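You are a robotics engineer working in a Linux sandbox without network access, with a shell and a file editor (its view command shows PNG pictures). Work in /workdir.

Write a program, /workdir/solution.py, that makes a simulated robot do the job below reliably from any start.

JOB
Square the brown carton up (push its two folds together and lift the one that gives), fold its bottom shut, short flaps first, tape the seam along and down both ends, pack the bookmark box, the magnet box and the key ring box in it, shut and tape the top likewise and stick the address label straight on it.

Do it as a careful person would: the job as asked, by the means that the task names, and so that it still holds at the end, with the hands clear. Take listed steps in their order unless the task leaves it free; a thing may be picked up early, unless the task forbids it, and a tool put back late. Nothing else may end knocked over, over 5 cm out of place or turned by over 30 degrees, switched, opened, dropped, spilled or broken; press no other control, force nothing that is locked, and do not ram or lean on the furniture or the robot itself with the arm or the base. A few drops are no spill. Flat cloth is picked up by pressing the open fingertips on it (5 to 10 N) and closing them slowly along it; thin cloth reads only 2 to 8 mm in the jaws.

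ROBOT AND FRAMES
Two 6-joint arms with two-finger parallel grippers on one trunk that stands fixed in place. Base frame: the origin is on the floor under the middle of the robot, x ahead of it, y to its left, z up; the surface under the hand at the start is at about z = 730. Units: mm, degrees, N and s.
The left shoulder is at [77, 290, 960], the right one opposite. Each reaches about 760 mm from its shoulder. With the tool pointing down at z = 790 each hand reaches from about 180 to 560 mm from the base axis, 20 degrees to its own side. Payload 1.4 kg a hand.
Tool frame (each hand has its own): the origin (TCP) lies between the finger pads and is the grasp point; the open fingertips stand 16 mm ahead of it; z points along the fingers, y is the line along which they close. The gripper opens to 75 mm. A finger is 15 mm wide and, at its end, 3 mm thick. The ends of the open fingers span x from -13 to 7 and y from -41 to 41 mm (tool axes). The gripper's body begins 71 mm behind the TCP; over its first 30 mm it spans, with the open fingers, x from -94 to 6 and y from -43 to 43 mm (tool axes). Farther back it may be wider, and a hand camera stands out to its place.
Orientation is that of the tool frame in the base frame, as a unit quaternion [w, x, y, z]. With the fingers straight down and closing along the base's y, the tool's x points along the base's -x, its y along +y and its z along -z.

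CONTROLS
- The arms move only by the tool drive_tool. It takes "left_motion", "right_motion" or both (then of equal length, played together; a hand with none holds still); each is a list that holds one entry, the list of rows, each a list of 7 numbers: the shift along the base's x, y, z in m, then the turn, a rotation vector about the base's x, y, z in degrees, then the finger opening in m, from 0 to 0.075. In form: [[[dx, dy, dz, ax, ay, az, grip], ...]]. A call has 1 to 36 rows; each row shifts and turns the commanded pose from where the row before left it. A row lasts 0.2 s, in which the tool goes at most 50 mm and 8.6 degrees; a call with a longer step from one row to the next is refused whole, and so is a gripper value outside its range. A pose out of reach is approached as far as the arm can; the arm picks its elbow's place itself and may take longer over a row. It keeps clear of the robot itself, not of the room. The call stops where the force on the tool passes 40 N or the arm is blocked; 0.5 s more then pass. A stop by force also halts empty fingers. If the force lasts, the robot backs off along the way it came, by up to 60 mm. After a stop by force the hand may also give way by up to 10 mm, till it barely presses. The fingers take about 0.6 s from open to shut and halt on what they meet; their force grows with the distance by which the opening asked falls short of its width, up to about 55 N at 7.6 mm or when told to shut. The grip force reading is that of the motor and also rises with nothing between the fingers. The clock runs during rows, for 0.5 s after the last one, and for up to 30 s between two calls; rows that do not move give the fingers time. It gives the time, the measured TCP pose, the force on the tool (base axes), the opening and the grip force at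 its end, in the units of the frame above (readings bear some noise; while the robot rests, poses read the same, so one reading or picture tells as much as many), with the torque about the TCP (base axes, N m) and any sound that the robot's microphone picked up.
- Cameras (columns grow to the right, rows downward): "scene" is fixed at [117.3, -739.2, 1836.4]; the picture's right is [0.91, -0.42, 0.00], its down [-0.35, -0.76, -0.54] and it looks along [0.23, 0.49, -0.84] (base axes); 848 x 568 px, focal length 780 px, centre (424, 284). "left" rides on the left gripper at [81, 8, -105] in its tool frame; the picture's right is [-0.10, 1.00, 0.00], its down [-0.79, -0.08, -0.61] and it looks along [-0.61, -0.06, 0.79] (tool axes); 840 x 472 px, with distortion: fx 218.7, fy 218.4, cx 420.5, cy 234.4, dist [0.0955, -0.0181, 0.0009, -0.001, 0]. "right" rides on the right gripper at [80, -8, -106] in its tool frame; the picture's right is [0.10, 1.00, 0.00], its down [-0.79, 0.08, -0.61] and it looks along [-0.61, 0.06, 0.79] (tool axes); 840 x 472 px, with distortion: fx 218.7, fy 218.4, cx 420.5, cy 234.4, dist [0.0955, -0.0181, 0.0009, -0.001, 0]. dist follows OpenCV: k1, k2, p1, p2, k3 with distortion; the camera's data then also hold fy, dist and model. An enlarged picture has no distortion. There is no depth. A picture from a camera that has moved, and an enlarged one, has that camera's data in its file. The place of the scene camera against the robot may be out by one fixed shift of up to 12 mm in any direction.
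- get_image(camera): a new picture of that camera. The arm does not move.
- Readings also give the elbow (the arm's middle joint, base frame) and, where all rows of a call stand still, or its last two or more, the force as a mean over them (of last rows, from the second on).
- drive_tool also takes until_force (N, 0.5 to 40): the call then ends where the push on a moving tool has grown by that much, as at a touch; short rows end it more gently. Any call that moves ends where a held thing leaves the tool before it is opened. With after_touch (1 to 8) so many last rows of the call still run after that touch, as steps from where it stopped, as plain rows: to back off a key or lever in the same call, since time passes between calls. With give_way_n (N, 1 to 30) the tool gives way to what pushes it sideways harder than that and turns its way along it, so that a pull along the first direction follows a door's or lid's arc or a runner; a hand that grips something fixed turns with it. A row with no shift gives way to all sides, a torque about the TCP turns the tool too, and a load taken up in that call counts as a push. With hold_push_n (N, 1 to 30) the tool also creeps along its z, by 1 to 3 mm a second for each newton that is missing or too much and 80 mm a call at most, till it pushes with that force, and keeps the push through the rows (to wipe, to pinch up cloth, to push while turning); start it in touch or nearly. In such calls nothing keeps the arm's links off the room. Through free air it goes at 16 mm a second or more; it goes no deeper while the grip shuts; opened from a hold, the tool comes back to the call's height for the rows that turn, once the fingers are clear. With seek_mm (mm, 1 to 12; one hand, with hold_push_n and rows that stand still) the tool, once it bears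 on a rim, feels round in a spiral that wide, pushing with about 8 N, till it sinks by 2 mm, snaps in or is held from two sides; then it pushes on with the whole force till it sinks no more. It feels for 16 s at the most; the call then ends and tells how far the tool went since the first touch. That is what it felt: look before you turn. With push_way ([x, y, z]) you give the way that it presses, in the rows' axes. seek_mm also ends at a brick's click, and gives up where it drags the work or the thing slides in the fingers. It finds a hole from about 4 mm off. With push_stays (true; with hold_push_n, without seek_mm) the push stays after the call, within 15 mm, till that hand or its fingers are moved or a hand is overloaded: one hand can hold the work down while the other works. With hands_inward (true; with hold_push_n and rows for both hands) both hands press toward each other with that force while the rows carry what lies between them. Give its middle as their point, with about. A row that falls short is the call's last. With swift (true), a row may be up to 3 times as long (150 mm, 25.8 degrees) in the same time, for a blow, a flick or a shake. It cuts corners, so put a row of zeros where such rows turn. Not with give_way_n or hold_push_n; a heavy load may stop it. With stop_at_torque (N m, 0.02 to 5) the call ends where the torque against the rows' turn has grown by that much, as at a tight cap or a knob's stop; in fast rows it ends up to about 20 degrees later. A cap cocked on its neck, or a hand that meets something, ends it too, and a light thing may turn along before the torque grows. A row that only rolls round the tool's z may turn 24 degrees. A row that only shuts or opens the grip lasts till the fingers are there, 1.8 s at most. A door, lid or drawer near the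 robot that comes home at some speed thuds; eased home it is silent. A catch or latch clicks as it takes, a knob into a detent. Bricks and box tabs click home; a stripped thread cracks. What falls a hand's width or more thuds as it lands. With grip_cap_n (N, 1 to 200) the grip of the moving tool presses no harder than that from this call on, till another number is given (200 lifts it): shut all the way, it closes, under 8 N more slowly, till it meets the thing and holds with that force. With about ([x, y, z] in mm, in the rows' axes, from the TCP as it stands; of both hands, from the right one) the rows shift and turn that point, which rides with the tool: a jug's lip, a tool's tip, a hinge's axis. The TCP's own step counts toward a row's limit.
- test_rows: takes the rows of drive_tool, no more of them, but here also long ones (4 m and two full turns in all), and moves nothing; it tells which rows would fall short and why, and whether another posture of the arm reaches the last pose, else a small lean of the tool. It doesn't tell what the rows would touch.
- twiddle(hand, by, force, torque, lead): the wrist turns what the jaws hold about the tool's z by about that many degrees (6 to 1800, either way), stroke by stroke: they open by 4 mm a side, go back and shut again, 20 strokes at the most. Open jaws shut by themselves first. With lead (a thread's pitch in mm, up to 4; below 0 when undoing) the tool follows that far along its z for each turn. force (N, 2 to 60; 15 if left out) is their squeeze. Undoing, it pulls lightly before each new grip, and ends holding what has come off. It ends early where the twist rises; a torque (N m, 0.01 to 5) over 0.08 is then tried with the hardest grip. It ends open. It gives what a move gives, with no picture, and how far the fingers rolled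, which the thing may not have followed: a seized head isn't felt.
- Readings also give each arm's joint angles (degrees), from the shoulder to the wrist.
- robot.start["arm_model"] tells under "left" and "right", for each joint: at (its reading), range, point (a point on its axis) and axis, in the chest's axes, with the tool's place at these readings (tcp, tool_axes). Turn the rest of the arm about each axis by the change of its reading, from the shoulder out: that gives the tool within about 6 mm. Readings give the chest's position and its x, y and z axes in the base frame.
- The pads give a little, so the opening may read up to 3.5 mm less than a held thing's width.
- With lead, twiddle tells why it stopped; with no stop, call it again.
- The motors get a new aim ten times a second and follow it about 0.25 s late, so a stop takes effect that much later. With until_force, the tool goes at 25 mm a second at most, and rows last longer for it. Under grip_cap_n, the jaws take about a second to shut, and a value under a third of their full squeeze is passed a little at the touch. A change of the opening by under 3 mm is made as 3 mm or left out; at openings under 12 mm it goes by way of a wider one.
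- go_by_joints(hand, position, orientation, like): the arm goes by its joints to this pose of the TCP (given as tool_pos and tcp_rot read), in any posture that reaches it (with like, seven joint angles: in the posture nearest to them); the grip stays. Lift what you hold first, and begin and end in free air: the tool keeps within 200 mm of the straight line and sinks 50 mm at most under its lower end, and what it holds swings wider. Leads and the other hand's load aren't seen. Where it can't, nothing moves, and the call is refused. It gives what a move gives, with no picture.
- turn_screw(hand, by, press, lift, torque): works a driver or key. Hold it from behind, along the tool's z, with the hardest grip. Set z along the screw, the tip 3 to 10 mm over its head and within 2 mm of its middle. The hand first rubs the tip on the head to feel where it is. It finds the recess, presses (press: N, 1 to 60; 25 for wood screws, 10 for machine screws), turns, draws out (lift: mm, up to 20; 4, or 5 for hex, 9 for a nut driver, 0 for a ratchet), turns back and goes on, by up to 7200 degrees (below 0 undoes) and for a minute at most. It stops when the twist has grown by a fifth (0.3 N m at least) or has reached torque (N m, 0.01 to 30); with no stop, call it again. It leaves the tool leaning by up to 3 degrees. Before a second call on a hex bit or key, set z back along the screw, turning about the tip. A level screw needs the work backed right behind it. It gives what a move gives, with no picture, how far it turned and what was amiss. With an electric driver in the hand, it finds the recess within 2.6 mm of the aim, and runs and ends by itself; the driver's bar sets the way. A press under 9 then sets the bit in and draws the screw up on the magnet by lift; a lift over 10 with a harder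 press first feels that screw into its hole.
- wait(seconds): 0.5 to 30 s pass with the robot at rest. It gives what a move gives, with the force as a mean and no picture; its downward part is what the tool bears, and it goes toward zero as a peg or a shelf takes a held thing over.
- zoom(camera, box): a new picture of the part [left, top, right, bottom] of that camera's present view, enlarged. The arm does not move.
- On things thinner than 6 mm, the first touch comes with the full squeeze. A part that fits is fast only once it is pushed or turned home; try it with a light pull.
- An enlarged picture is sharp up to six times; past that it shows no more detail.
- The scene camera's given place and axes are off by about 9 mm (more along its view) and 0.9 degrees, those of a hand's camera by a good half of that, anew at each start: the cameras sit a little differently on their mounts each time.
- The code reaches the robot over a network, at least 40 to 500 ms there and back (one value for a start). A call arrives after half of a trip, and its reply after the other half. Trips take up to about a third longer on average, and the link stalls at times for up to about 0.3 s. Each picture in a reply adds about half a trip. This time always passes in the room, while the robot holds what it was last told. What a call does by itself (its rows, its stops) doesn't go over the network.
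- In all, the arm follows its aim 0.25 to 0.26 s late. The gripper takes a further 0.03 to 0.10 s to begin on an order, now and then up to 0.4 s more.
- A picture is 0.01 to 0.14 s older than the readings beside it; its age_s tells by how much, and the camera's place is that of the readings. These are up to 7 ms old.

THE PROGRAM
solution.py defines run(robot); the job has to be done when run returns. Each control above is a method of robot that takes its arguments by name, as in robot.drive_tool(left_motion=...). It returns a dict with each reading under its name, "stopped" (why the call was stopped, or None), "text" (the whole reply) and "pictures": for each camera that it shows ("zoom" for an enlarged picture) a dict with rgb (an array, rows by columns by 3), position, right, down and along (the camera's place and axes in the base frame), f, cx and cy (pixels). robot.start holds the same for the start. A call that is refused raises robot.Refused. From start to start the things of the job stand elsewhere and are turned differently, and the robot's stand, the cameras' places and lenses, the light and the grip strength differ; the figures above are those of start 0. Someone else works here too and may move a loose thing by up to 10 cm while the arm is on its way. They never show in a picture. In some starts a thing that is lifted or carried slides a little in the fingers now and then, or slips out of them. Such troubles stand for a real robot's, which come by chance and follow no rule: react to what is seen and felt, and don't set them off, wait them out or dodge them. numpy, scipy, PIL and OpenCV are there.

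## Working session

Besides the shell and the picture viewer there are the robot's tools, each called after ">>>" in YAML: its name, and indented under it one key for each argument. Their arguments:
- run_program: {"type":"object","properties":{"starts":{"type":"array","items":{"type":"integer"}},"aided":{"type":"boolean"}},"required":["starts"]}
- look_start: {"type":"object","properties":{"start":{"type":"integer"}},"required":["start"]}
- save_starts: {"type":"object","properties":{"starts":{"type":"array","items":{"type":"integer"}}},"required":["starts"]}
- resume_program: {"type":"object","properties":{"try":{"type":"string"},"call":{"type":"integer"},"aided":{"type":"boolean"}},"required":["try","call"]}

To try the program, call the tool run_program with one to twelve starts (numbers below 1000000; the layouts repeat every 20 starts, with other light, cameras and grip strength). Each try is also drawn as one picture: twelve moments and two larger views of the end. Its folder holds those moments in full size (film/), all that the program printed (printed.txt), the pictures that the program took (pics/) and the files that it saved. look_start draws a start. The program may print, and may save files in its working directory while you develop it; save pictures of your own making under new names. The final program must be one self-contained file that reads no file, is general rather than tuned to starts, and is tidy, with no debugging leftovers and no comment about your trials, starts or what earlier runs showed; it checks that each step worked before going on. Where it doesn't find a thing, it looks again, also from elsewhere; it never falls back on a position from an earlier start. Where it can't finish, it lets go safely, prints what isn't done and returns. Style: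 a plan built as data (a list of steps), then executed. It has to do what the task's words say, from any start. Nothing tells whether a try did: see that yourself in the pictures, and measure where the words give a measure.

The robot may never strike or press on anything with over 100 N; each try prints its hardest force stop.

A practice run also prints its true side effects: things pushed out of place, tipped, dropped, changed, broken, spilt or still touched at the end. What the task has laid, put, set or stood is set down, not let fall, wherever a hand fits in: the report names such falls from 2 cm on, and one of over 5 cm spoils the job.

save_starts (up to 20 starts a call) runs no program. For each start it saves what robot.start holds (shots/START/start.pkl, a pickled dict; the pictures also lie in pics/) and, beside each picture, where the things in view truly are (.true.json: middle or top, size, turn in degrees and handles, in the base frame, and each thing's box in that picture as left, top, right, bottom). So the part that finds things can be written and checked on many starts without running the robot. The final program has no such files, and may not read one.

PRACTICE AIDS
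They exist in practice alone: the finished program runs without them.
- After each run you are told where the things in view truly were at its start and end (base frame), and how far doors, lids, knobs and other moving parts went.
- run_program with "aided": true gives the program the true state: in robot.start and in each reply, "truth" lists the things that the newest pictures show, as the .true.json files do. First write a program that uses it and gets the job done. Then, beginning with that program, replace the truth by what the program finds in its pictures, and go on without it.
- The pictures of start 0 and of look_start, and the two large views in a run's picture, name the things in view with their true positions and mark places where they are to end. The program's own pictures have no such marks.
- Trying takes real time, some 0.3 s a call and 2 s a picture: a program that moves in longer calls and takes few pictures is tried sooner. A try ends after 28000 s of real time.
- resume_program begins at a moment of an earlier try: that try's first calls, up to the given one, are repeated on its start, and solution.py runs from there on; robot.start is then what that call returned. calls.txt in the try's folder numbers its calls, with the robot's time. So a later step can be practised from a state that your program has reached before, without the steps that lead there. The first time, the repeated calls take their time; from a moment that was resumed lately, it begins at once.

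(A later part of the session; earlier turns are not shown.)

```bash
cd /workdir; cat fin/f_job.py
```

```text
# ---------------------------------------------------------------- the job's state, and looking at it

CARTON, GUN, FEEDER = "carton", "tape gun", "label feeder"
PARK = {hand: Aim(vec(200, 500 * SIDE[hand], 1040), leaning(50 * SIDE[hand], 20), 75.0) for hand in HANDS}
CLEAR_SIGHT = ry(-9)[:, 2]  # in the tool frame: the middle of what the camera sees past the fingers
GOOD_MATCH = 0.62
Load = namedtuple("Load", "name origin gap")
Load.__doc__ = "What a hand carries: its name, how it lay before, and how far it keeps the fingers apart."


def nearest_first(*offsets):
    """All combinations of the offsets, those from the start of each list first."""
    ranks = sorted(itertools.product(*(range(len(values)) for values in offsets)), key=norm)
    return [tuple(values[k] for values, k in zip(offsets, rank)) for rank in ranks]


def both_ways(step, count):
    return [0] + [sign * step * k for k in range(1, count + 1) for sign in (1, -1)]


def displacement(a, b):
    return float(np.linalg.norm(a.outline - replace(a, centre=b.centre, rotation=b.rotation).outline, axis=1).max())


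def choose(options, score, what, enough=25, least=2):
    option, margin = best(options, score, enough)
    if margin < least:
        raise Trouble(f"there is no room to {what}")
    return option


class Job:
    """What is known of the room, and the means to look at it."""

    def __init__(self, robot):
        self.rig = Rig(robot)
        self.things = self.rig.things
        self.things.update(unknown=Unknown(vec(0, 0, 0), np.eye(3)), table=Table(vec(100, 330, TABLE_Z), np.eye(3)))
        self.tints = self.gun_home = None
        self.last_seen = None  # the carton, as opposed to where it is taken to be
        self.loads, self.lost = {}, set()
        self.holding = False  # whether the left hand keeps the long flaps down
        self.sealed = False  # whether one whole strip of tape lies over them

    @property
    def carton(self):
        return self.things[CARTON]

    @carton.setter
    def carton(self, carton):
        self.things[CARTON] = carton

    @contextmanager
    def supposing(self, name, thing):
        """For planning: the room with one thing elsewhere."""
        actual, self.things[name] = self.things[name], thing
        try:
            yield
        finally:
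            self.things[name] = actual

    def space(self, thing, *without, overhang=15):
        """How far a thing would be from all others, and from hanging too far over the table's edge."""
        foot = thing.outline[thing.outline[:, 2] < thing.outline[:, 2].min() + 12]
        return min(gaps(thing.outline, self.rig.solids("table", *without)).min(),
                   overhang + 20 - self.things["table"].overhang(foot))

    def park(self, *hands):
        away = {hand: PARK[hand] for hand in hands if norm(self.rig[hand].aim.tcp - PARK[hand].tcp) > 20}
        self.rig.travel(away)

    def take(self, hand, name, aim, gap):
        """Notes that the hand has shut on a thing, which lies in it as if the hand were at the aim."""
        self.loads[hand] = Load(name, self.things.pop(name), gap)
        self.rig[hand].cargo = self.loads[hand].origin.seen_from(aim)

    def leave(self, hand, place):
        """Notes that the hand's load now lies at that place."""
        self.things[self.loads.pop(hand).name], self.rig[hand].cargo = place, None

    def sight_load(self, hand, cameras, turns=("roll", "pitch", "turn")):
        """Measures how the load lies in the hand."""
        arm, name = self.rig[hand], self.loads[hand].name
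        views, here = [View(self.rig, camera) for camera in cameras], arm.here()
        fit = refine(arm.cargo.carried(here), views, self.screens(name), ("x", "y", "z", *turns))
        if fit.match < GOOD_MATCH:
            raise Trouble(f"the {name} can't be made out in the hand")
        arm.cargo = fit.thing.seen_from(here)

    def view_from(self, hand, eye, target):
        """Takes the camera to about the eye, with the target in plain sight."""
        arm, solids, other = self.rig[hand], self.rig.solids(), self.rig[OTHER[hand]].bulk()

        def aims():
            for *shift, roll in nearest_first((0, -50, 50, -100, -160), both_ways(65, 2), (0, -50, 50, 100), both_ways(30, 3)):
                rotation = axes(target - eye - shift, SHOULDER[hand] - eye - 150 * UP) @ rz(roll) @ ry(9)
                yield Aim(eye + shift - rotation @ arm.model.mount_at, rotation, 75.0 if arm.cargo is None else 0.0)

        def score(aim, floor):
            q, margin = arm.solve(aim)
            return 3 * margin if 3 * margin <= max(floor, 0) else min(3 * margin, self.rig.clearance(hand, q, 75, solids, other))

        self.rig.travel({hand: choose(aims(), score, f"look with the {hand} hand", least=8)})
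        return View(self.rig, hand)

    def screens(self, name):
        """What may hide a thing from the cameras."""
        held = [self.rig[hand].cargo.carried(self.rig[hand].here()) for hand, load in self.loads.items() if load.name != name]
        standing = [thing for other, thing in self.things.items() if other not in (name, "unknown", "table")]
        return ROBOT_BODY + [part for thing in standing + held for part in thing.blocks()]

    def search(self, name, views):
        """Looks for a thing in all that the views show, or widely round its last place."""
        others, last = self.screens(name), self.things.get(name)
        if name == CARTON:
            if last is None:
                return find_flat_carton(views, others)
            return find_carton([last] + [self.last_seen] * (self.last_seen.upright != last.upright), views, others)
        near = None if last is None else last.centre
        if name in BOXES:
            floors = [TABLE_Z] if last is None else [TABLE_Z, TABLE_Z + 30][:1 + int(self.things["table"].overhang([near]) > -100)]
            return max((find_box(name, views, self.tints, others, near, floor) for floor in floors), key=worth)
        return (find_gun if name == GUN else find_feeder)(views, self.tints, others, near)

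    def accept(self, name, fit, doubt=0.0):
        """Notes a fit if it is good, and tells whether it was."""
        good = fit.match > GOOD_MATCH + doubt and fit.seen > 250
        if good:
            thing = fit.thing
            if name in BOXES and name in self.things:
                thing = thing.placed(thing.centre, wrap(thing.yaw, self.things[name].yaw, 180))
            self.things[name] = thing
            self.last_seen = thing if name == CARTON else self.last_seen
        return good

    def busy(self, hand):
        return hand in self.loads or self.rig[hand].cargo is not None or any(self.rig[hand].aim.push)

    def find(self, name, hand, free=(), spans=None, afresh=False):
        """Goes and looks at a thing, from more and more places until it is found."""
        views = []
        if not self.busy(OTHER[hand]):
            self.park(OTHER[hand])
        for turn, out, height, doubt in ((0, 170, 300, 0.14), (-50, 200, 280, 0.08), (50, 200, 280, 0.04), (0, 60, 350, 0)):
            target = self.things[name].centre
            away = rz(turn) @ unit(at_height(SHOULDER[hand] - target, 0))
            views.append(self.view_from(hand, target + out * away + height * UP, target))
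            close = not afresh and locate(self.things[name], views, self.screens(name), {**NEARBY, **(spans or {})}, free)
            if (close and self.accept(name, close, doubt)) or self.accept(name, self.search(name, views), doubt):
                return
        raise Trouble(f"the {name} can't be found")

    def glance(self, name, hands, free=(), spans=None):
        """Looks at a thing from where the hands are. Tells whether it was seen near its last place."""
        views = [View(self.rig, hand) for hand in hands]
        return self.accept(name, locate(self.things[name], views, self.screens(name), {**NEARBY, **(spans or {})}, free), 0.02)

    def approach(self, name, goals, free=(), leeway=18):
        """Brings the hands up to a thing and makes sure that it still lies there."""
        goals = {hand: goals[hand] for hand in HANDS if hand in goals}
        before = self.things[name]
        try:
            self.rig.travel(goals)
        except Blocked:
            self.park(*(hand for hand in HANDS if hand in goals or not self.busy(hand)))
            self.rig.travel(goals)
        if not self.glance(name, goals, free):
            self.find(name, next(iter(goals)), free)
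            if displacement(before, self.things[name]) < leeway:
                self.rig.travel(goals)
        if displacement(before, self.things[name]) >= leeway:
            raise Moved(f"the {name} has moved")


CALIBRATION_JOINTS = {
    LEFT: ((43, 43, 50, 55, 123, 38), (29, 35, 70, 34, 52, -52), (19, 31, 102, -16, 20, -9),
           (50, 19, 155, -75, 110, 84), (39, 35, 62, 70, 82, -76), (-57, 13, 134, 72, 27, 3),
           (20, 39, 60, 75, 67, 58), (94, 1, 152, -72, 158, -85), (15, -73, 146, 35, 65, 62)),
    RIGHT: ((36, 42, 71, 76, 156, 94), (-35, 14, 153, -53, 30, 42), (-21, 35, 83, 66, 47, 43),
            (36, 39, 75, 78, 122, -21), (-18, 7, 115, 14, 38, -100), (32, 4, 155, -73, 121, 33),
            (57, 6, 151, -42, 158, -110), (37, 48, 45, 58, 111, 38), (32, -54, 165, -9, 123, 44))}
# Eyes and targets: a first round over the table, and a second for what that missed.
SURVEYS = ({LEFT: (((290, 230, 1090), (340, 170, 730)), ((420, 120, 1100), (580, 80, 760)), ((300, 60, 1090), (330, -30, 730))),
            RIGHT: (((300, -200, 1100), (360, -170, 730)), ((420, -300, 1100), (560, -250, 740)),
                    ((380, -500, 1090), (520, -560, 750)), ((260, -480, 1090), (300, -570, 730)))},
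           {LEFT: (((260, 60, 1060), (220, 90, 730)), ((400, 280, 1080), (560, 120, 760)), ((380, -20, 1100), (480, -60, 730))),
            RIGHT: (((260, -330, 1080), (260, -280, 730)), ((380, -120, 1100), (500, -40, 730)), ((330, -640, 1060), (440, -620, 750)))})
LEVEL_SPREAD = vec(0.5, 0.5, 6)  # of the frame's roll, pitch and height


def look_round(job, sights, hand):
    views = [job.view_from(hand, vec(*eye), vec(*target)) for eye, target in sights[hand]]
    job.park(hand)
    return views


def reframe(job, views, tilt, shift):
    """Tilts and shifts the frame in which the arms are reckoned. The things stay at their heights."""
    def anew(point):
        return TABLE_Z * UP + tilt @ (point - TABLE_Z * UP) + shift

    for hand, arm in job.rig.arms.items():
        arm.model = replace(arm.model, shift=anew(SHOULDER[hand] + arm.model.shift) - SHOULDER[hand], tilt=tilt @ arm.model.tilt)
        arm.aim = arm.here()
    for name, thing in job.things.items():
        job.things[name] = thing.placed(anew(thing.centre), thing.yaw)
    for view in views:
        view.place(job.rig)


def level(job, views, names):
    """Levels the frame on the named things, which all stand on the table."""
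    rows, rises = [], []
    for name in names:
        thing = job.things[name]
        seen = refine(thing, views, job.screens(name), ("x", "y", "z", "yaw")).thing
        job.things[name] = thing.placed(seen.centre, seen.yaw)
        rows.append(vec(*np.radians([seen.centre[1], -seen.centre[0]]), 1) * LEVEL_SPREAD)
        rises.append(seen.centre[2] - thing.centre[2])
    rows, weights = np.array(rows), np.ones(len(rows))
    for _ in range(10):
        values = np.linalg.solve(rows.T * weights @ rows + np.eye(3), rows.T * weights @ rises)
        weights = 1 / (1 + ((rises - rows @ values) / 2) ** 2)
    roll, pitch, rise = values * LEVEL_SPREAD
    reframe(job, views, spin((-roll, -pitch, 0)), -rise * UP)


def survey(job):
    """Calibrates the arms on the table and the leaflet, and finds all things of the job."""
    rig, views, overview = job.rig, [], []
    job.park(*HANDS)
    for hand in HANDS:
        for joints in CALIBRATION_JOINTS[hand]:
            rig.travel({hand: Aim(*forward(hand, vec(*joints)), 75.0)})
            views.append(View(rig, hand))
        overview += look_round(job, SURVEYS[0], hand)
    views += overview
    leaflet, match, _ = find_leaflet(views[::2], calibrate(rig, views))
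    if match < GOOD_MATCH:
        raise Trouble("the leaflet can't be made out")
    job.things["leaflet"], job.tints = replace(leaflet, centre=at_height(leaflet.centre, TABLE_Z)), table_tints(views)
    level(job, views, ["leaflet"])
    names = missing = [FEEDER, *BOXES, GUN, CARTON]
    for sights in (*SURVEYS[1:], None):
        missing = [name for name in missing if not job.accept(name, job.search(name, overview))]
        if missing and sights is None:
            raise Trouble(f"the {' and the '.join(missing)} can't be found")
        if missing:
            overview += [view for hand in HANDS for view in look_round(job, sights, hand)]
    level(job, views, ["leaflet", *names])
    plate = locate(Plate(vec(0, 0, 0), np.eye(3)), views, [], {"x": 21}, ["z"])
    reframe(job, views, np.eye(3), vec(-plate.thing.centre[0] * (plate.match > GOOD_MATCH), 0, 0))
    table = find_table(views, job.screens("table"))
    if table.match < GOOD_MATCH:
        raise Trouble("the table's edges can't be made out")
    job.things["table"] = table.thing
    del job.things["unknown"]
```

```bash
cd /workdir; cat dev/hook.py; cat dev/T dev/R dev/S; sed -n 1,140p fin/a_geometry.py | grep -v '^\s*$'; ls runs/09[012]*/state03*
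```

```text
# ======================= DEV HOOKS =======================
import pickle, time, base64, zlib, traceback, copy, builtins, sys, types
np.set_printoptions(precision=1, suppress=True, linewidth=200)
_log = open('log.txt', 'w')
def log(*a): builtins.print(*a, file=_log, flush=True)
class Spy:
    def __init__(s, rb):
        s.rb, s.start, s.Refused, s.n, s.truth, s.r, s.pics = rb, rb.start, rb.Refused, 0, {}, rb.start, 0
        s.note(rb.start)
    def note(s, r):
        for t in r.get('truth', []): s.truth[t['name'].replace('brown carton ', '')] = t
    def __getattr__(s, name):
        def call(**k):
            r = getattr(s.rb, name)(**k); s.n += 1; s.note(r)
            if name in ('get_image', 'zoom'): s.pics += 1; return r
            s.r = r
            extra = [(l if 'out of reach' in l else l.split(';')[0][:110]) for l in r['text'].split('\n') if l and not l.startswith(('stops so far', 'left_', 'right_', 'time_s', 'chest', 'left joints', 'right joints'))]
            f = sys._getframe(1); names = []
            while f:
                if f.f_code.co_name not in ('send', '<lambda>', 'run', '<module>', 'follow') and 'solution' in f.f_code.co_filename: names.append(f'{f.f_code.co_name}:{f.f_lineno}' if f.f_code.co_name not in ('move', 'travel', 'grip', 'settle', 'feel_down') else f.f_code.co_name[0])
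                f = f.f_back
            hs = [h for h in HANDS if h + '_motion' in k]
            def true(h):
                q = vec(*r[h + '_joint angles'])[[0, 1, 3, 4, 5, 6]]; p, R = RIG[0][h].pose(q + RIG[0][h].model.error(q))
                if h == RIGHT and names[1:] and names[1].split(':')[0] in ('roll', 'climb'): c = RIG[0].things[CARTON]; return (p + R @ RIG[0][h].cargo.at(*GUN_ROLLER) - c.at(0, 0, 52.7)) @ c.rotation
                return p + R @ TIP
            def lag(h):
                if norm(r[h + '_contact_force']) < 7: return ''
                return ' d' + str(np.round(RIG[0][h].sent[0] + 1000 * np.sum(k[h + '_motion'][0], 0)[:3] - r[h + '_tool_pos']).astype(int).tolist())
            log(f'#{s.n}', '/'.join([n for n in names if len(n) > 1][:1] + [n for n in names if len(n) == 1][-1:]), *[f'{h[0].upper()}{true(h).round().astype(int).tolist()} F{np.round(r[h + "_contact_force"]).astype(int).tolist()} g{r[h + "_finger_gap"]:.0f}{lag(h)}'.replace(', ', ',') for h in hs], s.state(), *(['>>'] + extra if extra else []))
            return r
        return call
    def state(s):
        T = s.truth; f = lambda n: (f'{T[n]["now"]:.0f}' if n in T else '?')
        o = (f'c{np.round(s.carton()[0]).astype(int).tolist()}'.replace(', ', ',') + ' w' + f('left wall') if 'left wall' in T else '') + ''.join(' ' + e[0] + ':' + ','.join(f(f'{a} {e} flap') for a in ('left', 'right', 'front', 'back')) for e in ('bottom', 'top') if 'left wall' in T)
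        o = o.replace('-0,', '0,').replace('-0 ', '0 ')
        if o == getattr(s, 'last', None): return ''
        s.last = o; return o
    def carton(s):
        T = s.truth
        if 'right wall' in T: return ((vec(*T['left wall']['centre']) + T['right wall']['centre']) / 2,)
        return (vec(*T['left wall']['centre']),)
RIG = []; SPY = []; _views = open('views.pkl', 'wb')
_rig_init, _view_init = Rig.__init__, View.__init__
def _ri(self, robot): _rig_init(self, robot); RIG[:] = [self]
def _vi(self, rig, hand):
    _view_init(self, rig, hand); self.number = SPY[0].pics
    pickle.dump(dict({k: v for k, v in self.__dict__.items() if k not in ('rgb', 'free_range')}, truth=dict(SPY[0].truth), call=SPY[0].n), _views); _views.flush()
Rig.__init__, View.__init__ = _ri, _vi
class Pk(pickle.Pickler):
    def persistent_id(s, o):
        if isinstance(o, Spy): return 'robot'
        if isinstance(o, View): return 'view'
        if o is _Job: return 'class _Job'
        if isinstance(o, type) and globals().get(o.__name__) is o and o.__module__ not in ('builtins', 'numpy'): return 'class ' + o.__name__
class Un(pickle.Unpickler):
    def persistent_load(s, i): return SPY[0] if i == 'robot' else None if i == 'view' else globals()[i[6:]]
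def dump(o, name):
    with open(name, 'wb') as f: Pk(f).dump(o)
def undump(b):
    import io
    return Un(io.BytesIO(b)).load()
def upgrade(job):
    for k, v in dict(holding=False, sealed=False, loads={}, lost=set(), last_seen=None).items(): job.__dict__.setdefault(k, v)
    return job
_sight = Job.sight_load
def _sl(self, hand, cameras, *more):
    arm = self.rig[hand]; a = arm.cargo; name = self.loads[hand].name
    if not globals().get('DRY'): dump(self, f'load{SPY[0].pics + len(cameras):03d}.pkl')
    try: _sight(self, hand, cameras, *more)
    finally:
        b = arm.cargo; p = GUN_ROLLER if name == GUN else vec(0, 0, 0); T = SPY[0].truth if SPY[0] else {}
        log(f'  load {name.split()[0]} p{SPY[0] and SPY[0].pics} shift{(b.at(*p) - a.at(*p)).round(1).tolist()} turn{turn_of(a.rotation.T @ b.rotation).round(1).tolist()}', truth_error(name, b.carried(arm.here()), T))
Job.sight_load = _sl
def spy(robot): SPY[:] = [Spy(robot)]; return SPY[0]
_accept = Job.accept
def truth_error(name, thing, T):
    try:
        if name == CARTON:
            W = np.array([T[n + ' wall']['centre'] for n in ('left', 'right', 'back') if n + ' wall' in T], float)
            M = np.array([thing.at(*thing.wall(s)[0]) for s in SIDES]); E = M[cdist(W, M).argmin(1)] - W
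            return f'err{E.mean(0).round().astype(int).tolist()}~{np.abs(E - E.mean(0)).max():.0f} sh{thing.shear:.0f} fl{np.round(thing.flaps).astype(int).tolist()}'
        t = T[{GUN: 'teal tape gun', FEEDER: 'address label'}.get(name, name)]
        return f'err{(thing.centre - t["centre"]).round().astype(int).tolist()} {wrap(thing.yaw - t["yaw"], 0, 90):.1f}'
    except Exception as e: return '?'
def _acc(self, name, fit, *a):
    ok = _accept(self, name, fit, *a); t = fit.thing
    log(f'  see {name.split()[0]} p{SPY[0].pics} m{fit.match:.2f}/{fit.seen} {t.centre.round().astype(int).tolist()} y{t.yaw:.0f} {truth_error(name, t, SPY[0].truth)}'.replace(', ', ','), '' if ok else 'REJECTED')
    if not globals().get('DRY'): dump(dict(name=name, fit=fit, things=self.things, pics=SPY[0].pics, models={h: self.rig[h].model for h in HANDS}), f'fit{SPY[0].pics:03d}.pkl') if SPY[0].pics > 25 or RESUME else None
    return ok
Job.accept = _acc
RESUME = globals().get('RESUME'); STOP = globals().get('STOP', 999); TRIES = globals().get('DEV_TRIES', TRIES)
def print(*a): log('PRINT', *a)
_attempt, _run, _Job = attempt, run, Job
def attempt(job, step):
    if job.rig.heard: log('HEARD', *job.rig.heard); job.rig.heard.clear()
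    k = [id(s) for s in PLAN].index(id(step)); first = RESUME[0] if RESUME else 0
    if k < first or k > STOP: return True
    t = time.process_time(); log(f'== {k} {step.words}')
    try: ok = _attempt(job, step)
    except Exception: log(traceback.format_exc()[-900:]); raise
    log(f'== {k} {"done" if ok else "FAILED"} call {SPY[0].n + (RESUME[2] if RESUME else 0)} cpu {time.process_time() - t:.0f}')
    if ok: dump(job, f'state{k + 1:02d}_{SPY[0].n + (RESUME[2] if RESUME else 0)}.pkl')
    return ok
def run(robot):
    global Job
    robot = spy(robot)
    if RESUME:
        job = undump(zlib.decompress(base64.b64decode(RESUME[1]))); RIG[:] = [job.rig]; Job = lambda robot: job; upgrade(job)
        if globals().get('PATCH'): PATCH(job)
    _run(robot)
#!/bin/bash
# T RUN STEP [from] [to] : the log of one step
d=$(ls -d /workdir/runs/$1 2>/dev/null || ls -d /workdir/runs/$1* | tail -1); awk -v s=$2 '$0 ~ "^== "s" "{p=1} p{print} $0 ~ "^== "s" (done|FAILED)"{exit}' $d/log.txt | grep -vE "${X:-(approach|park|view_from):[0-9]+/t [^>]*$|/s [^>]*$}" | sed -E "$( [ $2 -ge 17 ] && echo "s/ b:[-0-9,]+//" || echo "s/ t:[-0-9,]+\$//")" | sed -E 's/(>> )?stops so far: [0-9]+, the hardest at [0-9]+ N//; s/stopped in row//; s/ \((left|right) hand\)//; s/:[0-9]{3,4}\//\//' | sed -n "${3:-1},${4:-999}p" | cut -c1-${W:-150}
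#!/bin/bash
# R RUN STEP : the roller's way
./T $1 $2 | grep -E "(roll|climb)/m" | sed -E 's/^#[0-9]+ (r|c)[a-z]+\/m R\[([^]]*)\].*F\[[-0-9]+,[-0-9]+,([-0-9]+)\]/\1\2/; s/ g2[0-9]//; s/ (d|c)\[[^]]*\]//g; s/ w[0-9]+//; s/ [bt]:[-0-9,]+//g; s/ *>> heard: /:/; s/rip/r/; s/snap/SNAP/; s/^r//; s/ //g' | sed -n "${3:-4},${4:-32}p" | tr '\n' ' '; echo
#!/bin/bash
# S RUN : one-line summaries of all tries of a run number (and later ones)
for d in $(ls -d /workdir/runs/* | awk -F/ -v n=$1 '{split($4,a,"_"); if (a[1]+0>=n+0) print}'); do
echo "$(basename $d): last step $(grep -E '^== [0-9]+ (done|FAILED)' $d/log.txt | tail -1 | cut -d' ' -f2,3) cpu $(grep -E '^== .* cpu' $d/log.txt | awk '{s+=$NF} END {print s}') rej $(grep -c REJECTED $d/log.txt)"; grep -E "^PRINT (Trying|About|Back)|Error" $d/log.txt | cut -c7-170 | sed 's/^/    /'; done
"""Makes up a flat carton, packs three boxes in it, tapes it shut and labels it.
The arms first calibrate themselves from what their cameras see. After that every
place is a true place in the base frame (mm, degrees, N), found with the hand cameras.
"""
import itertools
import math
import re
from collections import namedtuple
from contextlib import contextmanager
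from dataclasses import dataclass, field, replace
from functools import cached_property, partial
import cv2
import numpy as np
from scipy import sparse
from scipy.spatial.distance import cdist
from scipy.spatial.transform import Rotation
LEFT, RIGHT = "left", "right"
HANDS = (LEFT, RIGHT)
SIDE = {LEFT: 1, RIGHT: -1}
OTHER = {LEFT: RIGHT, RIGHT: LEFT}
TABLE_Z = 730.0
class Trouble(Exception):
    """A step did not go as it should."""
class Blocked(Trouble):
    """There is no way to a goal."""
class Moved(Trouble):
    """A thing is not where the step was planned for."""
# ---------------------------------------------------------------- geometry
def vec(*values):
    return np.array(values, float)
UP = vec(0, 0, 1)
def norm(v):
    return float(np.linalg.norm(v))
def unit(v):
    v = np.asarray(v, float)
    return v / np.linalg.norm(v, axis=-1, keepdims=True)
def cos_sin(angle):
    return math.cos(math.radians(angle)), math.sin(math.radians(angle))
def rx(angle):
    c, s = cos_sin(angle)
    return np.array([[1, 0, 0], [0, c, -s], [0, s, c]])
def ry(angle):
    c, s = cos_sin(angle)
    return np.array([[c, 0, s], [0, 1, 0], [-s, 0, c]])
def rz(angle):
    c, s = cos_sin(angle)
    return np.array([[c, -s, 0], [s, c, 0], [0, 0, 1]])
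def spin(turn):
    """The rotation matrix of a rotation vector."""
    return cv2.Rodrigues(np.radians(np.asarray(turn, float)))[0]
def turn_of(rotation):
    """The rotation vector of a rotation matrix."""
    return np.degrees(Rotation.from_matrix(rotation).as_rotvec())
def heading(v):
    return math.degrees(math.atan2(v[1], v[0]))
def wrap(angle, about=0.0, period=360.0):
    """The equivalent angle that lies nearest to `about`."""
    return about + (angle - about + period / 2) % period - period / 2
def axes(z, x):
    """The frame with this z whose x is nearest to the one given."""
    z = unit(z)
    x = unit(x - z * np.dot(x, z))
    return np.column_stack([x, np.cross(z, x), z])
def leaning(toward, tilt=0.0, roll=0.0):
    """Fingers down, their tips leaning toward a heading; at roll 0 the camera trails."""
    return rz(toward) @ ry(180 - tilt) @ rz(roll)
def sideways(toward, dip, camera_side):
    """Fingers along a heading and dipping, one above the other; +1 has the camera on their left."""
    return leaning(toward, 90 - dip, 90 * camera_side)
def at_height(point, z):
    return vec(point[0], point[1], z)
Block = namedtuple("Block", "centre rotation half")
def block(centre, rotation, half):
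    return Block(np.asarray(centre, float), np.asarray(rotation, float), np.asarray(half, float))
def spanning(low, high):
    low, high = vec(*low), vec(*high)
    return block((low + high) / 2, np.eye(3), (high - low) / 2)
def stacked(blocks):
    return Block(*map(np.array, zip(*blocks)))
def gaps(points, solids):
    """Signed distances from stacked blocks (rows) to points (columns)."""
    d = np.abs((points - solids.centre[:, None]) @ solids.rotation) - solids.half[:, None]
    return np.sqrt((np.maximum(d, 0) ** 2).sum(-1)) + np.minimum(d.max(-1), 0)
def best(options, score, enough=math.inf):
    """The best option and its score; score(option, floor) may give up below the floor."""
    winner, floor = None, -math.inf
runs/090_start0/state03_197.pkl
runs/090_start11/state03_111.pkl
runs/090_start13/state03_141.pkl
runs/090_start14/state03_142.pkl
runs/090_start16/state03_127.pkl
runs/090_start8/state03_119.pkl
runs/090_start9/state03_133.pkl
runs/091_start15/state03_118.pkl
runs/091_start17/state03_146.pkl
runs/091_start18/state03_123.pkl
runs/091_start19/state03_104.pkl
runs/091_start3/state03_129.pkl
runs/091_start4/state03_128.pkl
runs/091_start5/state03_116.pkl
runs/092_start1/state03_122.pkl
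runs/092_start18/state03_143.pkl
runs/092_start19/state03_104.pkl
runs/092_start29/state03_145.pkl
runs/092_start4/state03_123.pkl
runs/092_start5/state03_115.pkl
```

```bash
cd /workdir; cat > dev/x1.py <<'EOF'

def W(): return SPY[0].truth['left wall']['now']
def experiment(job):
    rig = job.rig
    lay_ready(job)
    for lean, hl, hr in ((35, 0, 7), (35, 0, 5), (35, 0, 9), (45, 0, 6)):
        stop_tilt, tilt = (best_tilt(job, partial(moments, job.carton))[0] for moments in (stop_moments, push_moments))
        def L(c, dy=10): turn = rz(c.yaw); return tip_at(c.left_fold() + turn @ (0, dy, 0), turn @ rx(-lean) @ leaning(0, stop_tilt))
        def R(c, dy=-12): turn = rz(c.yaw); return tip_at(c.left_fold() + turn @ (0, -381 + dy, 0), turn @ rx(40) @ leaning(0, tilt), 26.0, TIP + (0, -13, 0))
        job.approach(CARTON, {LEFT: L(job.carton).up(60), RIGHT: R(job.carton).up(60)}, ["shear"])
        c = job.carton; y = rz(c.yaw)[:, 1]
        log('CFG', lean, hl, hr, stop_tilt, tilt)
        rig.move({LEFT: L(c).up(15), RIGHT: R(c).up(15)}); rig.settle(*HANDS)
        l = rig.feel_down(LEFT, 30); r = rig.feel_down(RIGHT, 30)
        log('touch', l.point, r.point)
        r = r.up(hr + 0.5); l = l.up(hl + 0.5)
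        rig.move({LEFT: l, RIGHT: r.up(3)}, {RIGHT: r}, speed=3); rig[RIGHT].correct(0.9)
        l = l.moved(-8 * y); r = r.moved(12 * y)
        rig.move({LEFT: l, RIGHT: r}, speed=3)
        for F, dz in ((3, 0), (5, 0), (5, 5), (8, 5), (11, 5), (14, 5), (18, 5)):
            rig.move({LEFT: l.pushing(-F * y - 1 * UP), RIGHT: r.up(dz).pushing(F * y)}, {LEFT: l.pushing(-F * y - 1 * UP)}, speed=3, loose=True)
            log('  F', F, dz, rig[LEFT].here().point - l.point, rig[RIGHT].here().point - r.point, W())
            if F == 5 and dz == 0: rig.robot.zoom(camera='right', box=[340, 190, 500, 280]); rig.robot.zoom(camera='left', box=[340, 190, 500, 280])
            if W() > 5 or (rig[RIGHT].here().point - r.point - rig[LEFT].here().point + l.point) @ y > 15: break
        if W() > 5: return
        rig.move({LEFT: l, RIGHT: r}, {LEFT: l.moved(10 * y), RIGHT: r.moved(-15 * y)}, speed=5, loose=True)
        rig.move({LEFT: L(c).up(60), RIGHT: R(c).up(60)}, loose=True)
PLAN[3] = PLAN[3]._replace(action=experiment)
EOF
cat fin/z_plan.py; cd dev; ./bld from=090_start11:3 stop=3 tries=1 x1.py
```

```text
# ---------------------------------------------------------------- the plan

Step = namedtuple("Step", "words action arguments", defaults=((),))
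PLAN = [
    Step("find the things", survey),
    Step("set the boxes aside", clear_boxes),
    Step("lay the tape gun ready", ready_gun),
    Step("square the carton up", square_up),
    Step("stand it bottom up", stand_up),
    Step("set it square", set_square),
    Step("fold the bottom's short flaps", fold_shorts),
    Step("fold the bottom's long flaps", fold_longs),
    Step("tape the bottom", tape),
    Step("check the bottom's tape", check_tape),
    Step("set the carton sideways", set_sideways),
    Step("tip it over", tip_over),
    Step("stand it on its bottom", stand_on_bottom),
    *(Step(f"pack the {name}", pack, (name,)) for name in BOXES),
    Step("bring the carton before the robot", bring_before),
    Step("fold the top's short flaps", fold_shorts),
    Step("fold the top's long flaps", fold_longs),
    Step("tape the top", tape),
    Step("check the top's tape", check_tape),
    Step("stick the label on", stick_label),
    Step("put the tape gun back", return_gun),
]
TRIES = 4


def back_off(job, hand):
    """Lets go of the carton and takes the hand away from it."""
    arm = job.rig[hand]
    here = arm.here().gripping(max(arm.gap(), min(arm.gap() + 25, 75.0) * (arm.read("finger_force") > 4)))
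    ways = [[here, here.back(back), here.back(back).up(up)] for back in (50, 25, 0) for up in (50, 20, 0)]
    way = best(ways, lambda aims, floor: min(arm.solve(aim)[1] for aim in aims[1:]), 0)[0]
    try:
        job.rig.move(*({hand: aim} for aim in way), speed=12, loose=True)
    except Trouble as trouble:
        print(f"Backing off: {trouble}.")


def free_hands(job):
    """After a trouble: notes what has slipped out, sets down what has not, and looks for what fell."""
    rig = job.rig
    rig.take_reading(rig.robot.wait(seconds=1))
    for hand, load in list(job.loads.items()):
        if rig[hand].gap() < load.gap - 6:
            below = rig[hand].cargo.carried(rig[hand].here())
            job.leave(hand, load.origin.placed(below.centre, below.yaw))
            job.lost.add((load.name, hand))
    for hand in HANDS:
        if hand not in job.loads and not (hand == LEFT and job.holding) and norm(rig[hand].aim.tcp - PARK[hand].tcp) > 20:
            back_off(job, hand)
    for hand in list(job.loads):
        put_back(job, hand)
    for name, hand in sorted(job.lost):
        job.find(name, hand)
        job.lost.remove((name, hand))


def take_stock(job):
    """After a trouble: frees the hands and looks at the carton anew."""
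    free_hands(job)
    if job.gun_home is not None and not job.holding:
        job.find(CARTON, RIGHT, afresh=True)


def attempt(job, step):
    """Tries a step a few times, and tells whether it was done."""
    tries, troubled = TRIES, False
    while tries > 0:
        try:
            if troubled:
                take_stock(job)
            troubled = False
            step.action(job, *step.arguments)
            return True
        except Moved as news:
            print(f"About to {step.words}: {news}.")
            tries, troubled = tries - 0.25, any(map(job.busy, HANDS))
        except (Trouble, job.rig.robot.Refused) as trouble:
            print(f"Trying to {step.words}: {trouble}.")
            tries, troubled = tries - 1, True
    return False


def give_up(job):
    job.holding, job.lost = False, set()
    try:
        free_hands(job)
        job.park(*HANDS)
    except (Trouble, job.rig.robot.Refused) as trouble:
        print(f"Letting go: {trouble}.")


def run(robot):
    job = Job(robot)
    for number, step in enumerate(PLAN):
        if not attempt(job, step):
            give_up(job)
            print("Not done: " + "; ".join(step.words for step in PLAN[number:]) + ".")
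            return
    print("The carton is packed, taped shut and labelled.")
resume 090_start11 111
```

>>> resume_program:
  try: "090_start11"
  call: 111
  aided: true

```text
start 11: the program ran to its end; ended at 350 s after 96 calls; force stops 0; side effects: none; picture: runs/093_start11/film.png
truly, at the start (base frame, mm): brown carton middle [500.0, -170.0, 732.0], turned -90.0 degrees; bookmark box middle [482.0, 166.0, 742.0], turned 4.0 degrees; brown carton inside top [455.0, -170.0, 813.0], turned -90.0 degrees; magnet box middle [557.0, 7.0, 746.0], turned -1.0 degrees; key ring box middle [346.0, 85.0, 744.0], turned 92.0 degrees; address label middle [675.0, 70.0, 805.0], turned -90.0 degrees; brown carton left bottom flap middle [413.0, -140.0, 738.0], turned to 0.0 degrees (shut 90.0, open 0.0); chipboard gift tag middle [220.0, 590.0, 761.0], turned 6.0 degrees; brown carton front bottom flap middle [409.0, -170.0, 732.0], turned to 0.0 degrees (shut 90.0, open 0.0); chipboard gift tag middle [390.0, 590.0, 761.0], turned -7.0 degrees; brown carton back bottom flap middle [409.0, -330.0, 741.0], turned to 0.0 degrees (shut 90.0, open 0.0); brown carton left wall middle [500.0, -140.0, 738.0], turned to 2.0 degrees (shut 90.0, open 0.0); brown carton right bottom flap middle [413.0, -360.0, 735.0], turned to -0.0 degrees (shut 90.0, open 0.0); kitchen scale tare button middle [415.0, 674.0, 779.0], slid to -0.0 (shut 0.0, open 2.0); brown carton back wall middle [500.0, -330.0, 741.0], turned to 178.0 degrees (shut 90.0, open 0.0); brown carton right wall middle [500.0, -360.0, 735.0], turned to 2.0 degrees (shut 90.0, open 0.0)
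truly, at the end (base frame, mm): brown carton middle [466.0, -144.0, 732.0], turned -94.0 degrees; bookmark box middle [482.0, 166.0, 742.0], turned 4.0 degrees; brown carton inside top [421.0, -140.0, 813.0], turned -94.0 degrees; magnet box middle [637.0, 218.0, 746.0], turned 0.0 degrees; key ring box middle [345.0, 208.0, 744.0], turned -150.0 degrees; address label middle [675.0, 70.0, 805.0], turned -90.0 degrees; brown carton left wall middle [468.0, -114.0, 738.0], turned to 2.0 degrees (shut 90.0, open 0.0); brown carton right wall middle [452.0, -333.0, 735.0], turned to 2.0 degrees (shut 90.0, open 0.0); brown carton back wall middle [454.0, -303.0, 741.0], turned to 178.0 degrees (shut 90.0, open 0.0); brown carton left top flap middle [555.0, -120.0, 738.0], turned to 0.0 degrees (shut 90.0, open 0.0); brown carton right bottom flap middle [365.0, -327.0, 735.0], turned to -0.0 degrees (shut 90.0, open 0.0); brown carton left bottom flap middle [381.0, -107.0, 738.0], turned to 0.0 degrees (shut 90.0, open 0.0); brown carton back bottom flap middle [363.0, -296.0, 741.0], turned to 0.0 degrees (shut 90.0, open 0.0); brown carton front top flap middle [557.0, -150.0, 732.0], turned to 0.0 degrees (shut 90.0, open 0.0); brown carton back top flap middle [546.0, -310.0, 741.0], turned to 0.0 degrees (shut 90.0, open 0.0); teal tape gun middle [432.0, -615.0, 759.0], turned 36.0 degrees
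truly, parts that move: brown carton left bottom flap turns from 90 (shut) to 0 (open) degrees: 0 at the start, 0 to 0 on the way, 0 at the end; brown carton front bottom flap turns from 90 (shut) to 0 (open) degrees: 0 at the start, 0 to 0 on the way, 0 at the end; brown carton back bottom flap turns from 90 (shut) to 0 (open) degrees: 0 at the start, 0 to 0 on the way, 0 at the end; brown carton left wall turns from 90 (shut) to 0 (open) degrees: 2 at the start, 2 to 4 on the way, 2 at the end; brown carton right bottom flap turns from 90 (shut) to 0 (open) degrees: -0 at the start, -0 to -0 on the way, -0 at the end; kitchen scale tare button slides from 0 (shut) to 2 (open) mm: -0 at the start, -0 to -0 on the way, -0 at the end; brown carton back wall turns from 90 (shut) to 0 (open) degrees: 178 at the start, 176 to 178 on the way, 178 at the end; brown carton right wall turns from 90 (shut) to 0 (open) degrees: 2 at the start, 2 to 4 on the way, 2 at the end
```

```bash
cd /workdir/dev; ./T 093 3
```

```text
== 3 square the carton up
  see carton p2 m0.85/2656 [499,-254,738] y-0 err[-1,-4,2]~2 sh3 fl[0,0,0,0] 
#8 drag/m L[499,-139,767] F[0,0,1] g0 R[499,-369,768] F[1,0,0] g0 
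#9 drag/f L[499,-138,741] F[0,0,3] g0  >>  9: the force on the tool changed by as much as was asked
#10 drag/f R[499,-369,742] F[0,0,3] g0 c[500,-250,737] w2 b:0,0,0,0 t:0,0,0,0 >>  9: the force on the tool changed by as much as was asked
#11 drag/m L[465,-103,738] F[3,-3,6] g0 d[-17,21,-16] R[462,-336,742] F[4,-3,10] g0 d[-26,11,-5] c[472,-224,736] w2 b:0,0,0,0
#12 drag/m L[459,-95,739] F[2,-2,5] g0 R[447,-326,742] F[4,-3,9] g0 d[-28,10,-3] c[464,-216,736] w2 b:0,0,0,0
#13 drag/m L[457,-92,739] F[1,0,6] g0 R[438,-322,742] F[3,-3,6] g0 c[458,-212,736] w2 b:0,0,0,0
#14 drag/m L[458,-94,783] F[0,0,0] g0 R[444,-324,785] F[0,1,-1] g0 
  see carton p4 m0.79/2880 [454,-216,738] y-5 err[-4,-3,2]~2 sh3 fl[0,0,0,0] 
  see carton p6 m0.85/2368 [456,-216,737] y-5 err[-3,-3,1]~2 sh3 fl[0,0,0,0] 
CFG 35 0 7 0 12
#21 experiment/m L[473,-16,746] F[0,1,1] g0 R[437,-409,754] F[0,0,1] g26 
#24 experiment/f L[473,-18,730] F[2,0,1] g0  >>  7: the force on the tool changed by as much as was asked
#25 experiment/f R[438,-409,740] F[0,0,2] g26  >>  6: the force on the tool changed by as much as was asked
touch [472.9 -17.6 730. ] [ 436.7 -418.5  731.6]
#26 experiment/m L[473,-18,731] F[-1,1,0] g0 R[437,-408,747] F[1,0,-1] g26 
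#27 experiment/m L[474,-26,733] F[-2,1,0] g0 R[438,-398,746] F[1,-1,-1] g26 
#28 experiment/m L[474,-28,733] F[-2,2,0] g0 R[439,-394,749] F[0,0,0] g26 c[459,-213,737] w2 b:0,0,0,0
  F 3 0 [ 1.6 -1.6  1.9] [0.2 1.6 0.5] 2.0
#29 experiment/m L[473,-29,732] F[0,4,0] g0 R[438,-392,748] F[1,-4,-1] g26 c[459,-212,736] w2 b:0,0,0,0
  F 5 0 [ 0.9 -2.2  0.6] [-1.   2.8 -0.5] 2.0
#32 experiment/m L[473,-29,732] F[-2,3,0] g0 R[438,-392,752] F[0,-4,-1] g26 c[460,-212,738] w2 b:0,0,0,0
  F 5 5 [ 0.9 -2.2  0.6] [-0.3  2.7  3.9] 2.0
#33 experiment/m L[475,-30,733] F[0,6,1] g0 R[439,-391,754] F[1,-6,-2] g27 
  F 8 5 [ 2.6 -2.6  0.6] [0.1 2.8 4.9] 2.0
#34 experiment/m L[474,-30,732] F[3,8,2] g0 d[-4,-18,12] R[438,-390,755] F[-1,-8,0] g27 d[-2,21,15] c[460,-212,740] w2 b:0,0,0,0
  F 11 5 [ 2.3 -1.8 -0.5] [-0.4  2.7  5.1] 2.5
#35 experiment/m L[474,-32,733] F[4,10,1] g0 d[-5,-24,17] R[437,-389,753] F[-1,-11,0] g27 d[-2,26,22] c[459,-212,738] w4 b:0,0,0,0
  F 14 5 [ 2.  -2.6 -0.6] [-1.1  2.7  2.6] 3.5
#36 experiment/m L[474,-33,733] F[2,15,1] g0 d[-7,-30,23] R[438,-388,755] F[-1,-14,0] g27 d[-2,34,28] c[459,-212,739] w4 b:0,0,0,0
  F 18 5 [ 1.9 -2.4 -1.6] [-0.8  2.4  3.8] 3.9
#37 experiment/m L[474,-19,731] F[3,-2,1] g0 R[439,-412,748] F[-1,1,1] g26 c[460,-213,736] w2 b:0,0,0,0
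#38 experiment/m L[475,-17,789] F[0,-1,0] g0 R[438,-409,796] F[0,1,-1] g26 
  see carton p10 m0.88/2400 [456,-217,738] y-5 err[-4,-4,2]~2 sh3 fl[0,0,0,0] 
CFG 35 0 5 0 12
#43 experiment/m L[473,-18,747] F[-2,1,0] g0 R[439,-409,755] F[0,0,1] g26 
#46 experiment/f L[473,-18,730] F[2,0,1] g0  >>  6: the force on the tool changed by as much as was asked
#47 experiment/f R[439,-409,740] F[1,-2,3] g26  >>  6: the force on the tool changed by as much as was asked
touch [472.7 -18.  729.8] [ 438.5 -418.9  731.4]
#48 experiment/m L[472,-18,730] F[0,1,2] g0 R[440,-408,746] F[-2,1,0] g26 
#49 experiment/m L[470,-25,729] F[-3,1,3] g0 R[439,-398,742] F[2,-2,-1] g26 
#50 experiment/m L[471,-28,730] F[0,2,0] g0 R[439,-394,744] F[1,-4,-1] g26 
  F 3 0 [-0.5 -1.8 -0.9] [-1.6  2.2 -1.6] 2.0
#51 experiment/m L[472,-29,730] F[-2,4,1] g0 R[438,-391,746] F[1,-3,0] g26 c[459,-214,740] w2 b:0,0,0,0
  F 5 0 [-0.2 -2.3 -1.2] [-2.2  4.5 -0.9] 2.0
#54 experiment/m L[472,-30,730] F[-3,3,1] g0 R[438,-391,750] F[0,-2,-1] g26 c[459,-214,742] w2 b:0,0,0,0
  F 5 5 [-0.4 -3.1 -1.2] [-1.8  4.2  3.8] 2.0
#55 experiment/m L[471,-34,733] F[-1,4,-1] g0 R[439,-386,756] F[0,-3,0] g26 c[458,-218,749] w2 b:0,0,0,0
  F 8 5 [-1.3 -6.1  0.6] [-1.6  9.1  8.8] 2.0
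#56 experiment/m L[472,-22,730] F[2,-3,2] g0 R[439,-412,745] F[0,0,-1] g27 c[460,-219,736] w2 b:0,0,0,0
#57 experiment/m L[472,-18,785] F[-1,1,0] g0 R[440,-410,796] F[0,0,-1] g27 
  see carton p14 m0.87/2416 [459,-223,737] y-5 err[-1,-3,1]~2 sh3 fl[0,0,0,0] 
CFG 35 0 9 0 12
#62 experiment/m L[476,-24,748] F[0,0,1] g0 R[442,-414,756] F[0,1,0] g27 
#64 experiment/f L[476,-24,730] F[2,-1,1] g0  >>  7: the force on the tool changed by as much as was asked
#65 experiment/f R[444,-415,741] F[-1,1,2] g27  >>  6: the force on the tool changed by as much as was asked
touch [476.1 -23.8 730.1] [ 443.1 -424.8  732.1]
#66 experiment/m L[477,-23,730] F[-2,1,1] g0 R[444,-415,748] F[0,0,-1] g27 
#67 experiment/m L[476,-31,730] F[-2,1,0] g0 R[445,-403,749] F[1,-1,-2] g27 
#68 experiment/m L[476,-34,730] F[-1,2,0] g0 R[445,-399,752] F[1,-2,1] g27 
  F 3 0 [ 0.7 -1.7 -1.2] [-0.   2.6  1.2] 2.0
#69 experiment/m L[476,-35,731] F[-2,5,1] g0 R[445,-399,752] F[1,-3,0] g27 c[460,-220,736] w2 b:0,0,0,0
  F 5 0 [ 0.8 -2.5 -0.7] [0.3 2.6 0.8] 2.0
#72 experiment/m L[475,-39,733] F[-3,2,0] g0 R[442,-390,758] F[0,0,0] g27 c[460,-223,736] w2 b:0,0,0,0
  F 5 5 [-0.4 -6.2  1.1] [-3.1 11.2  6.9] 2.0
#73 experiment/m L[476,-26,730] F[2,-2,2] g0 R[445,-418,751] F[-2,2,0] g27 c[460,-224,736] w2 b:0,0,0,0
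#74 experiment/m L[476,-23,786] F[1,0,-1] g0 R[443,-415,796] F[1,0,-1] g27 
  see carton p18 m0.89/2336 [460,-227,737] y-5 err[-1,-4,1]~2 sh3 fl[0,0,0,0] 
CFG 45 0 6 0 12
#79 experiment/m L[478,-28,746] F[-2,0,0] g0 R[444,-418,754] F[0,-1,1] g27 
#82 experiment/f L[478,-28,730] F[0,1,2] g0  >>  7: the force on the tool changed by as much as was asked
#83 experiment/f R[441,-419,740] F[-1,1,-1] g27  >>  6: the force on the tool changed by as much as was asked
touch [477.6 -28.3 730. ] [ 440.1 -429.   732. ]
#84 experiment/m L[477,-28,730] F[3,0,1] g0 R[441,-420,747] F[-1,0,1] g27 
#85 experiment/m L[476,-36,731] F[-3,1,0] g0 R[440,-408,744] F[2,-1,-1] g27 
#86 experiment/m L[476,-39,732] F[3,2,2] g0 R[439,-404,747] F[2,-3,-1] g27 c[460,-223,736] w2 b:0,0,0,0
  F 3 0 [-0.4 -2.6  0.8] [-2.7  2.4 -1. ] 2.0
#87 experiment/m L[476,-39,732] F[2,2,0] g0 R[438,-402,747] F[1,-4,0] g27 c[460,-222,736] w2 b:0,0,0,0
  F 5 0 [-0.7 -2.   0.4] [-3.7  3.3 -1.3] 2.0
#90 experiment/m L[476,-39,732] F[2,2,0] g0 R[439,-403,750] F[2,-3,-1] g27 c[460,-222,738] w2 b:0,0,0,0
  F 5 5 [-0.7 -2.   0.4] [-3.5  3.1  2.4] 2.0
#91 experiment/m L[476,-40,732] F[-1,6,0] g0 R[439,-401,751] F[-1,-6,-1] g27 c[460,-223,739] w2 b:0,0,0,0
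  F 8 5 [-0.8 -2.1 -0.3] [-3.4  3.1  2.1] 2.0
#92 experiment/m L[476,-41,733] F[1,9,0] g0 d[-4,-13,10] R[439,-400,752] F[0,-8,0] g27 d[-1,21,17] c[460,-222,739] w2 b:0,0,0,0
  F 11 5 [-0.5 -3.   0.8] [-3.5  3.3  2.4] 2.0
#93 experiment/m L[475,-42,733] F[3,10,0] g0 d[-5,-17,15] R[438,-399,752] F[0,-11,0] g27 d[0,26,21] c[460,-222,739] w4 b:0,0,0,0
  F 14 5 [-1.3 -3.6 -0.6] [-3.9  3.1  2. ] 3.7
#94 experiment/m L[477,-43,734] F[5,13,0] g0 d[-8,-21,21] R[439,-398,753] F[-3,-13,0] g28 d[-1,34,28] 
  F 18 5 [ 0.1 -3.7 -0.9] [-3.3  2.8  2.6] 4.0
#95 experiment/m L[477,-29,730] F[3,-1,0] g0 R[440,-422,746] F[-2,1,0] g27 c[460,-224,736] w2 b:0,0,0,0
#96 experiment/m L[476,-28,787] F[0,0,-1] g0 R[440,-421,795] F[1,-1,0] g27 
== 3 done call 207 cpu 4
```

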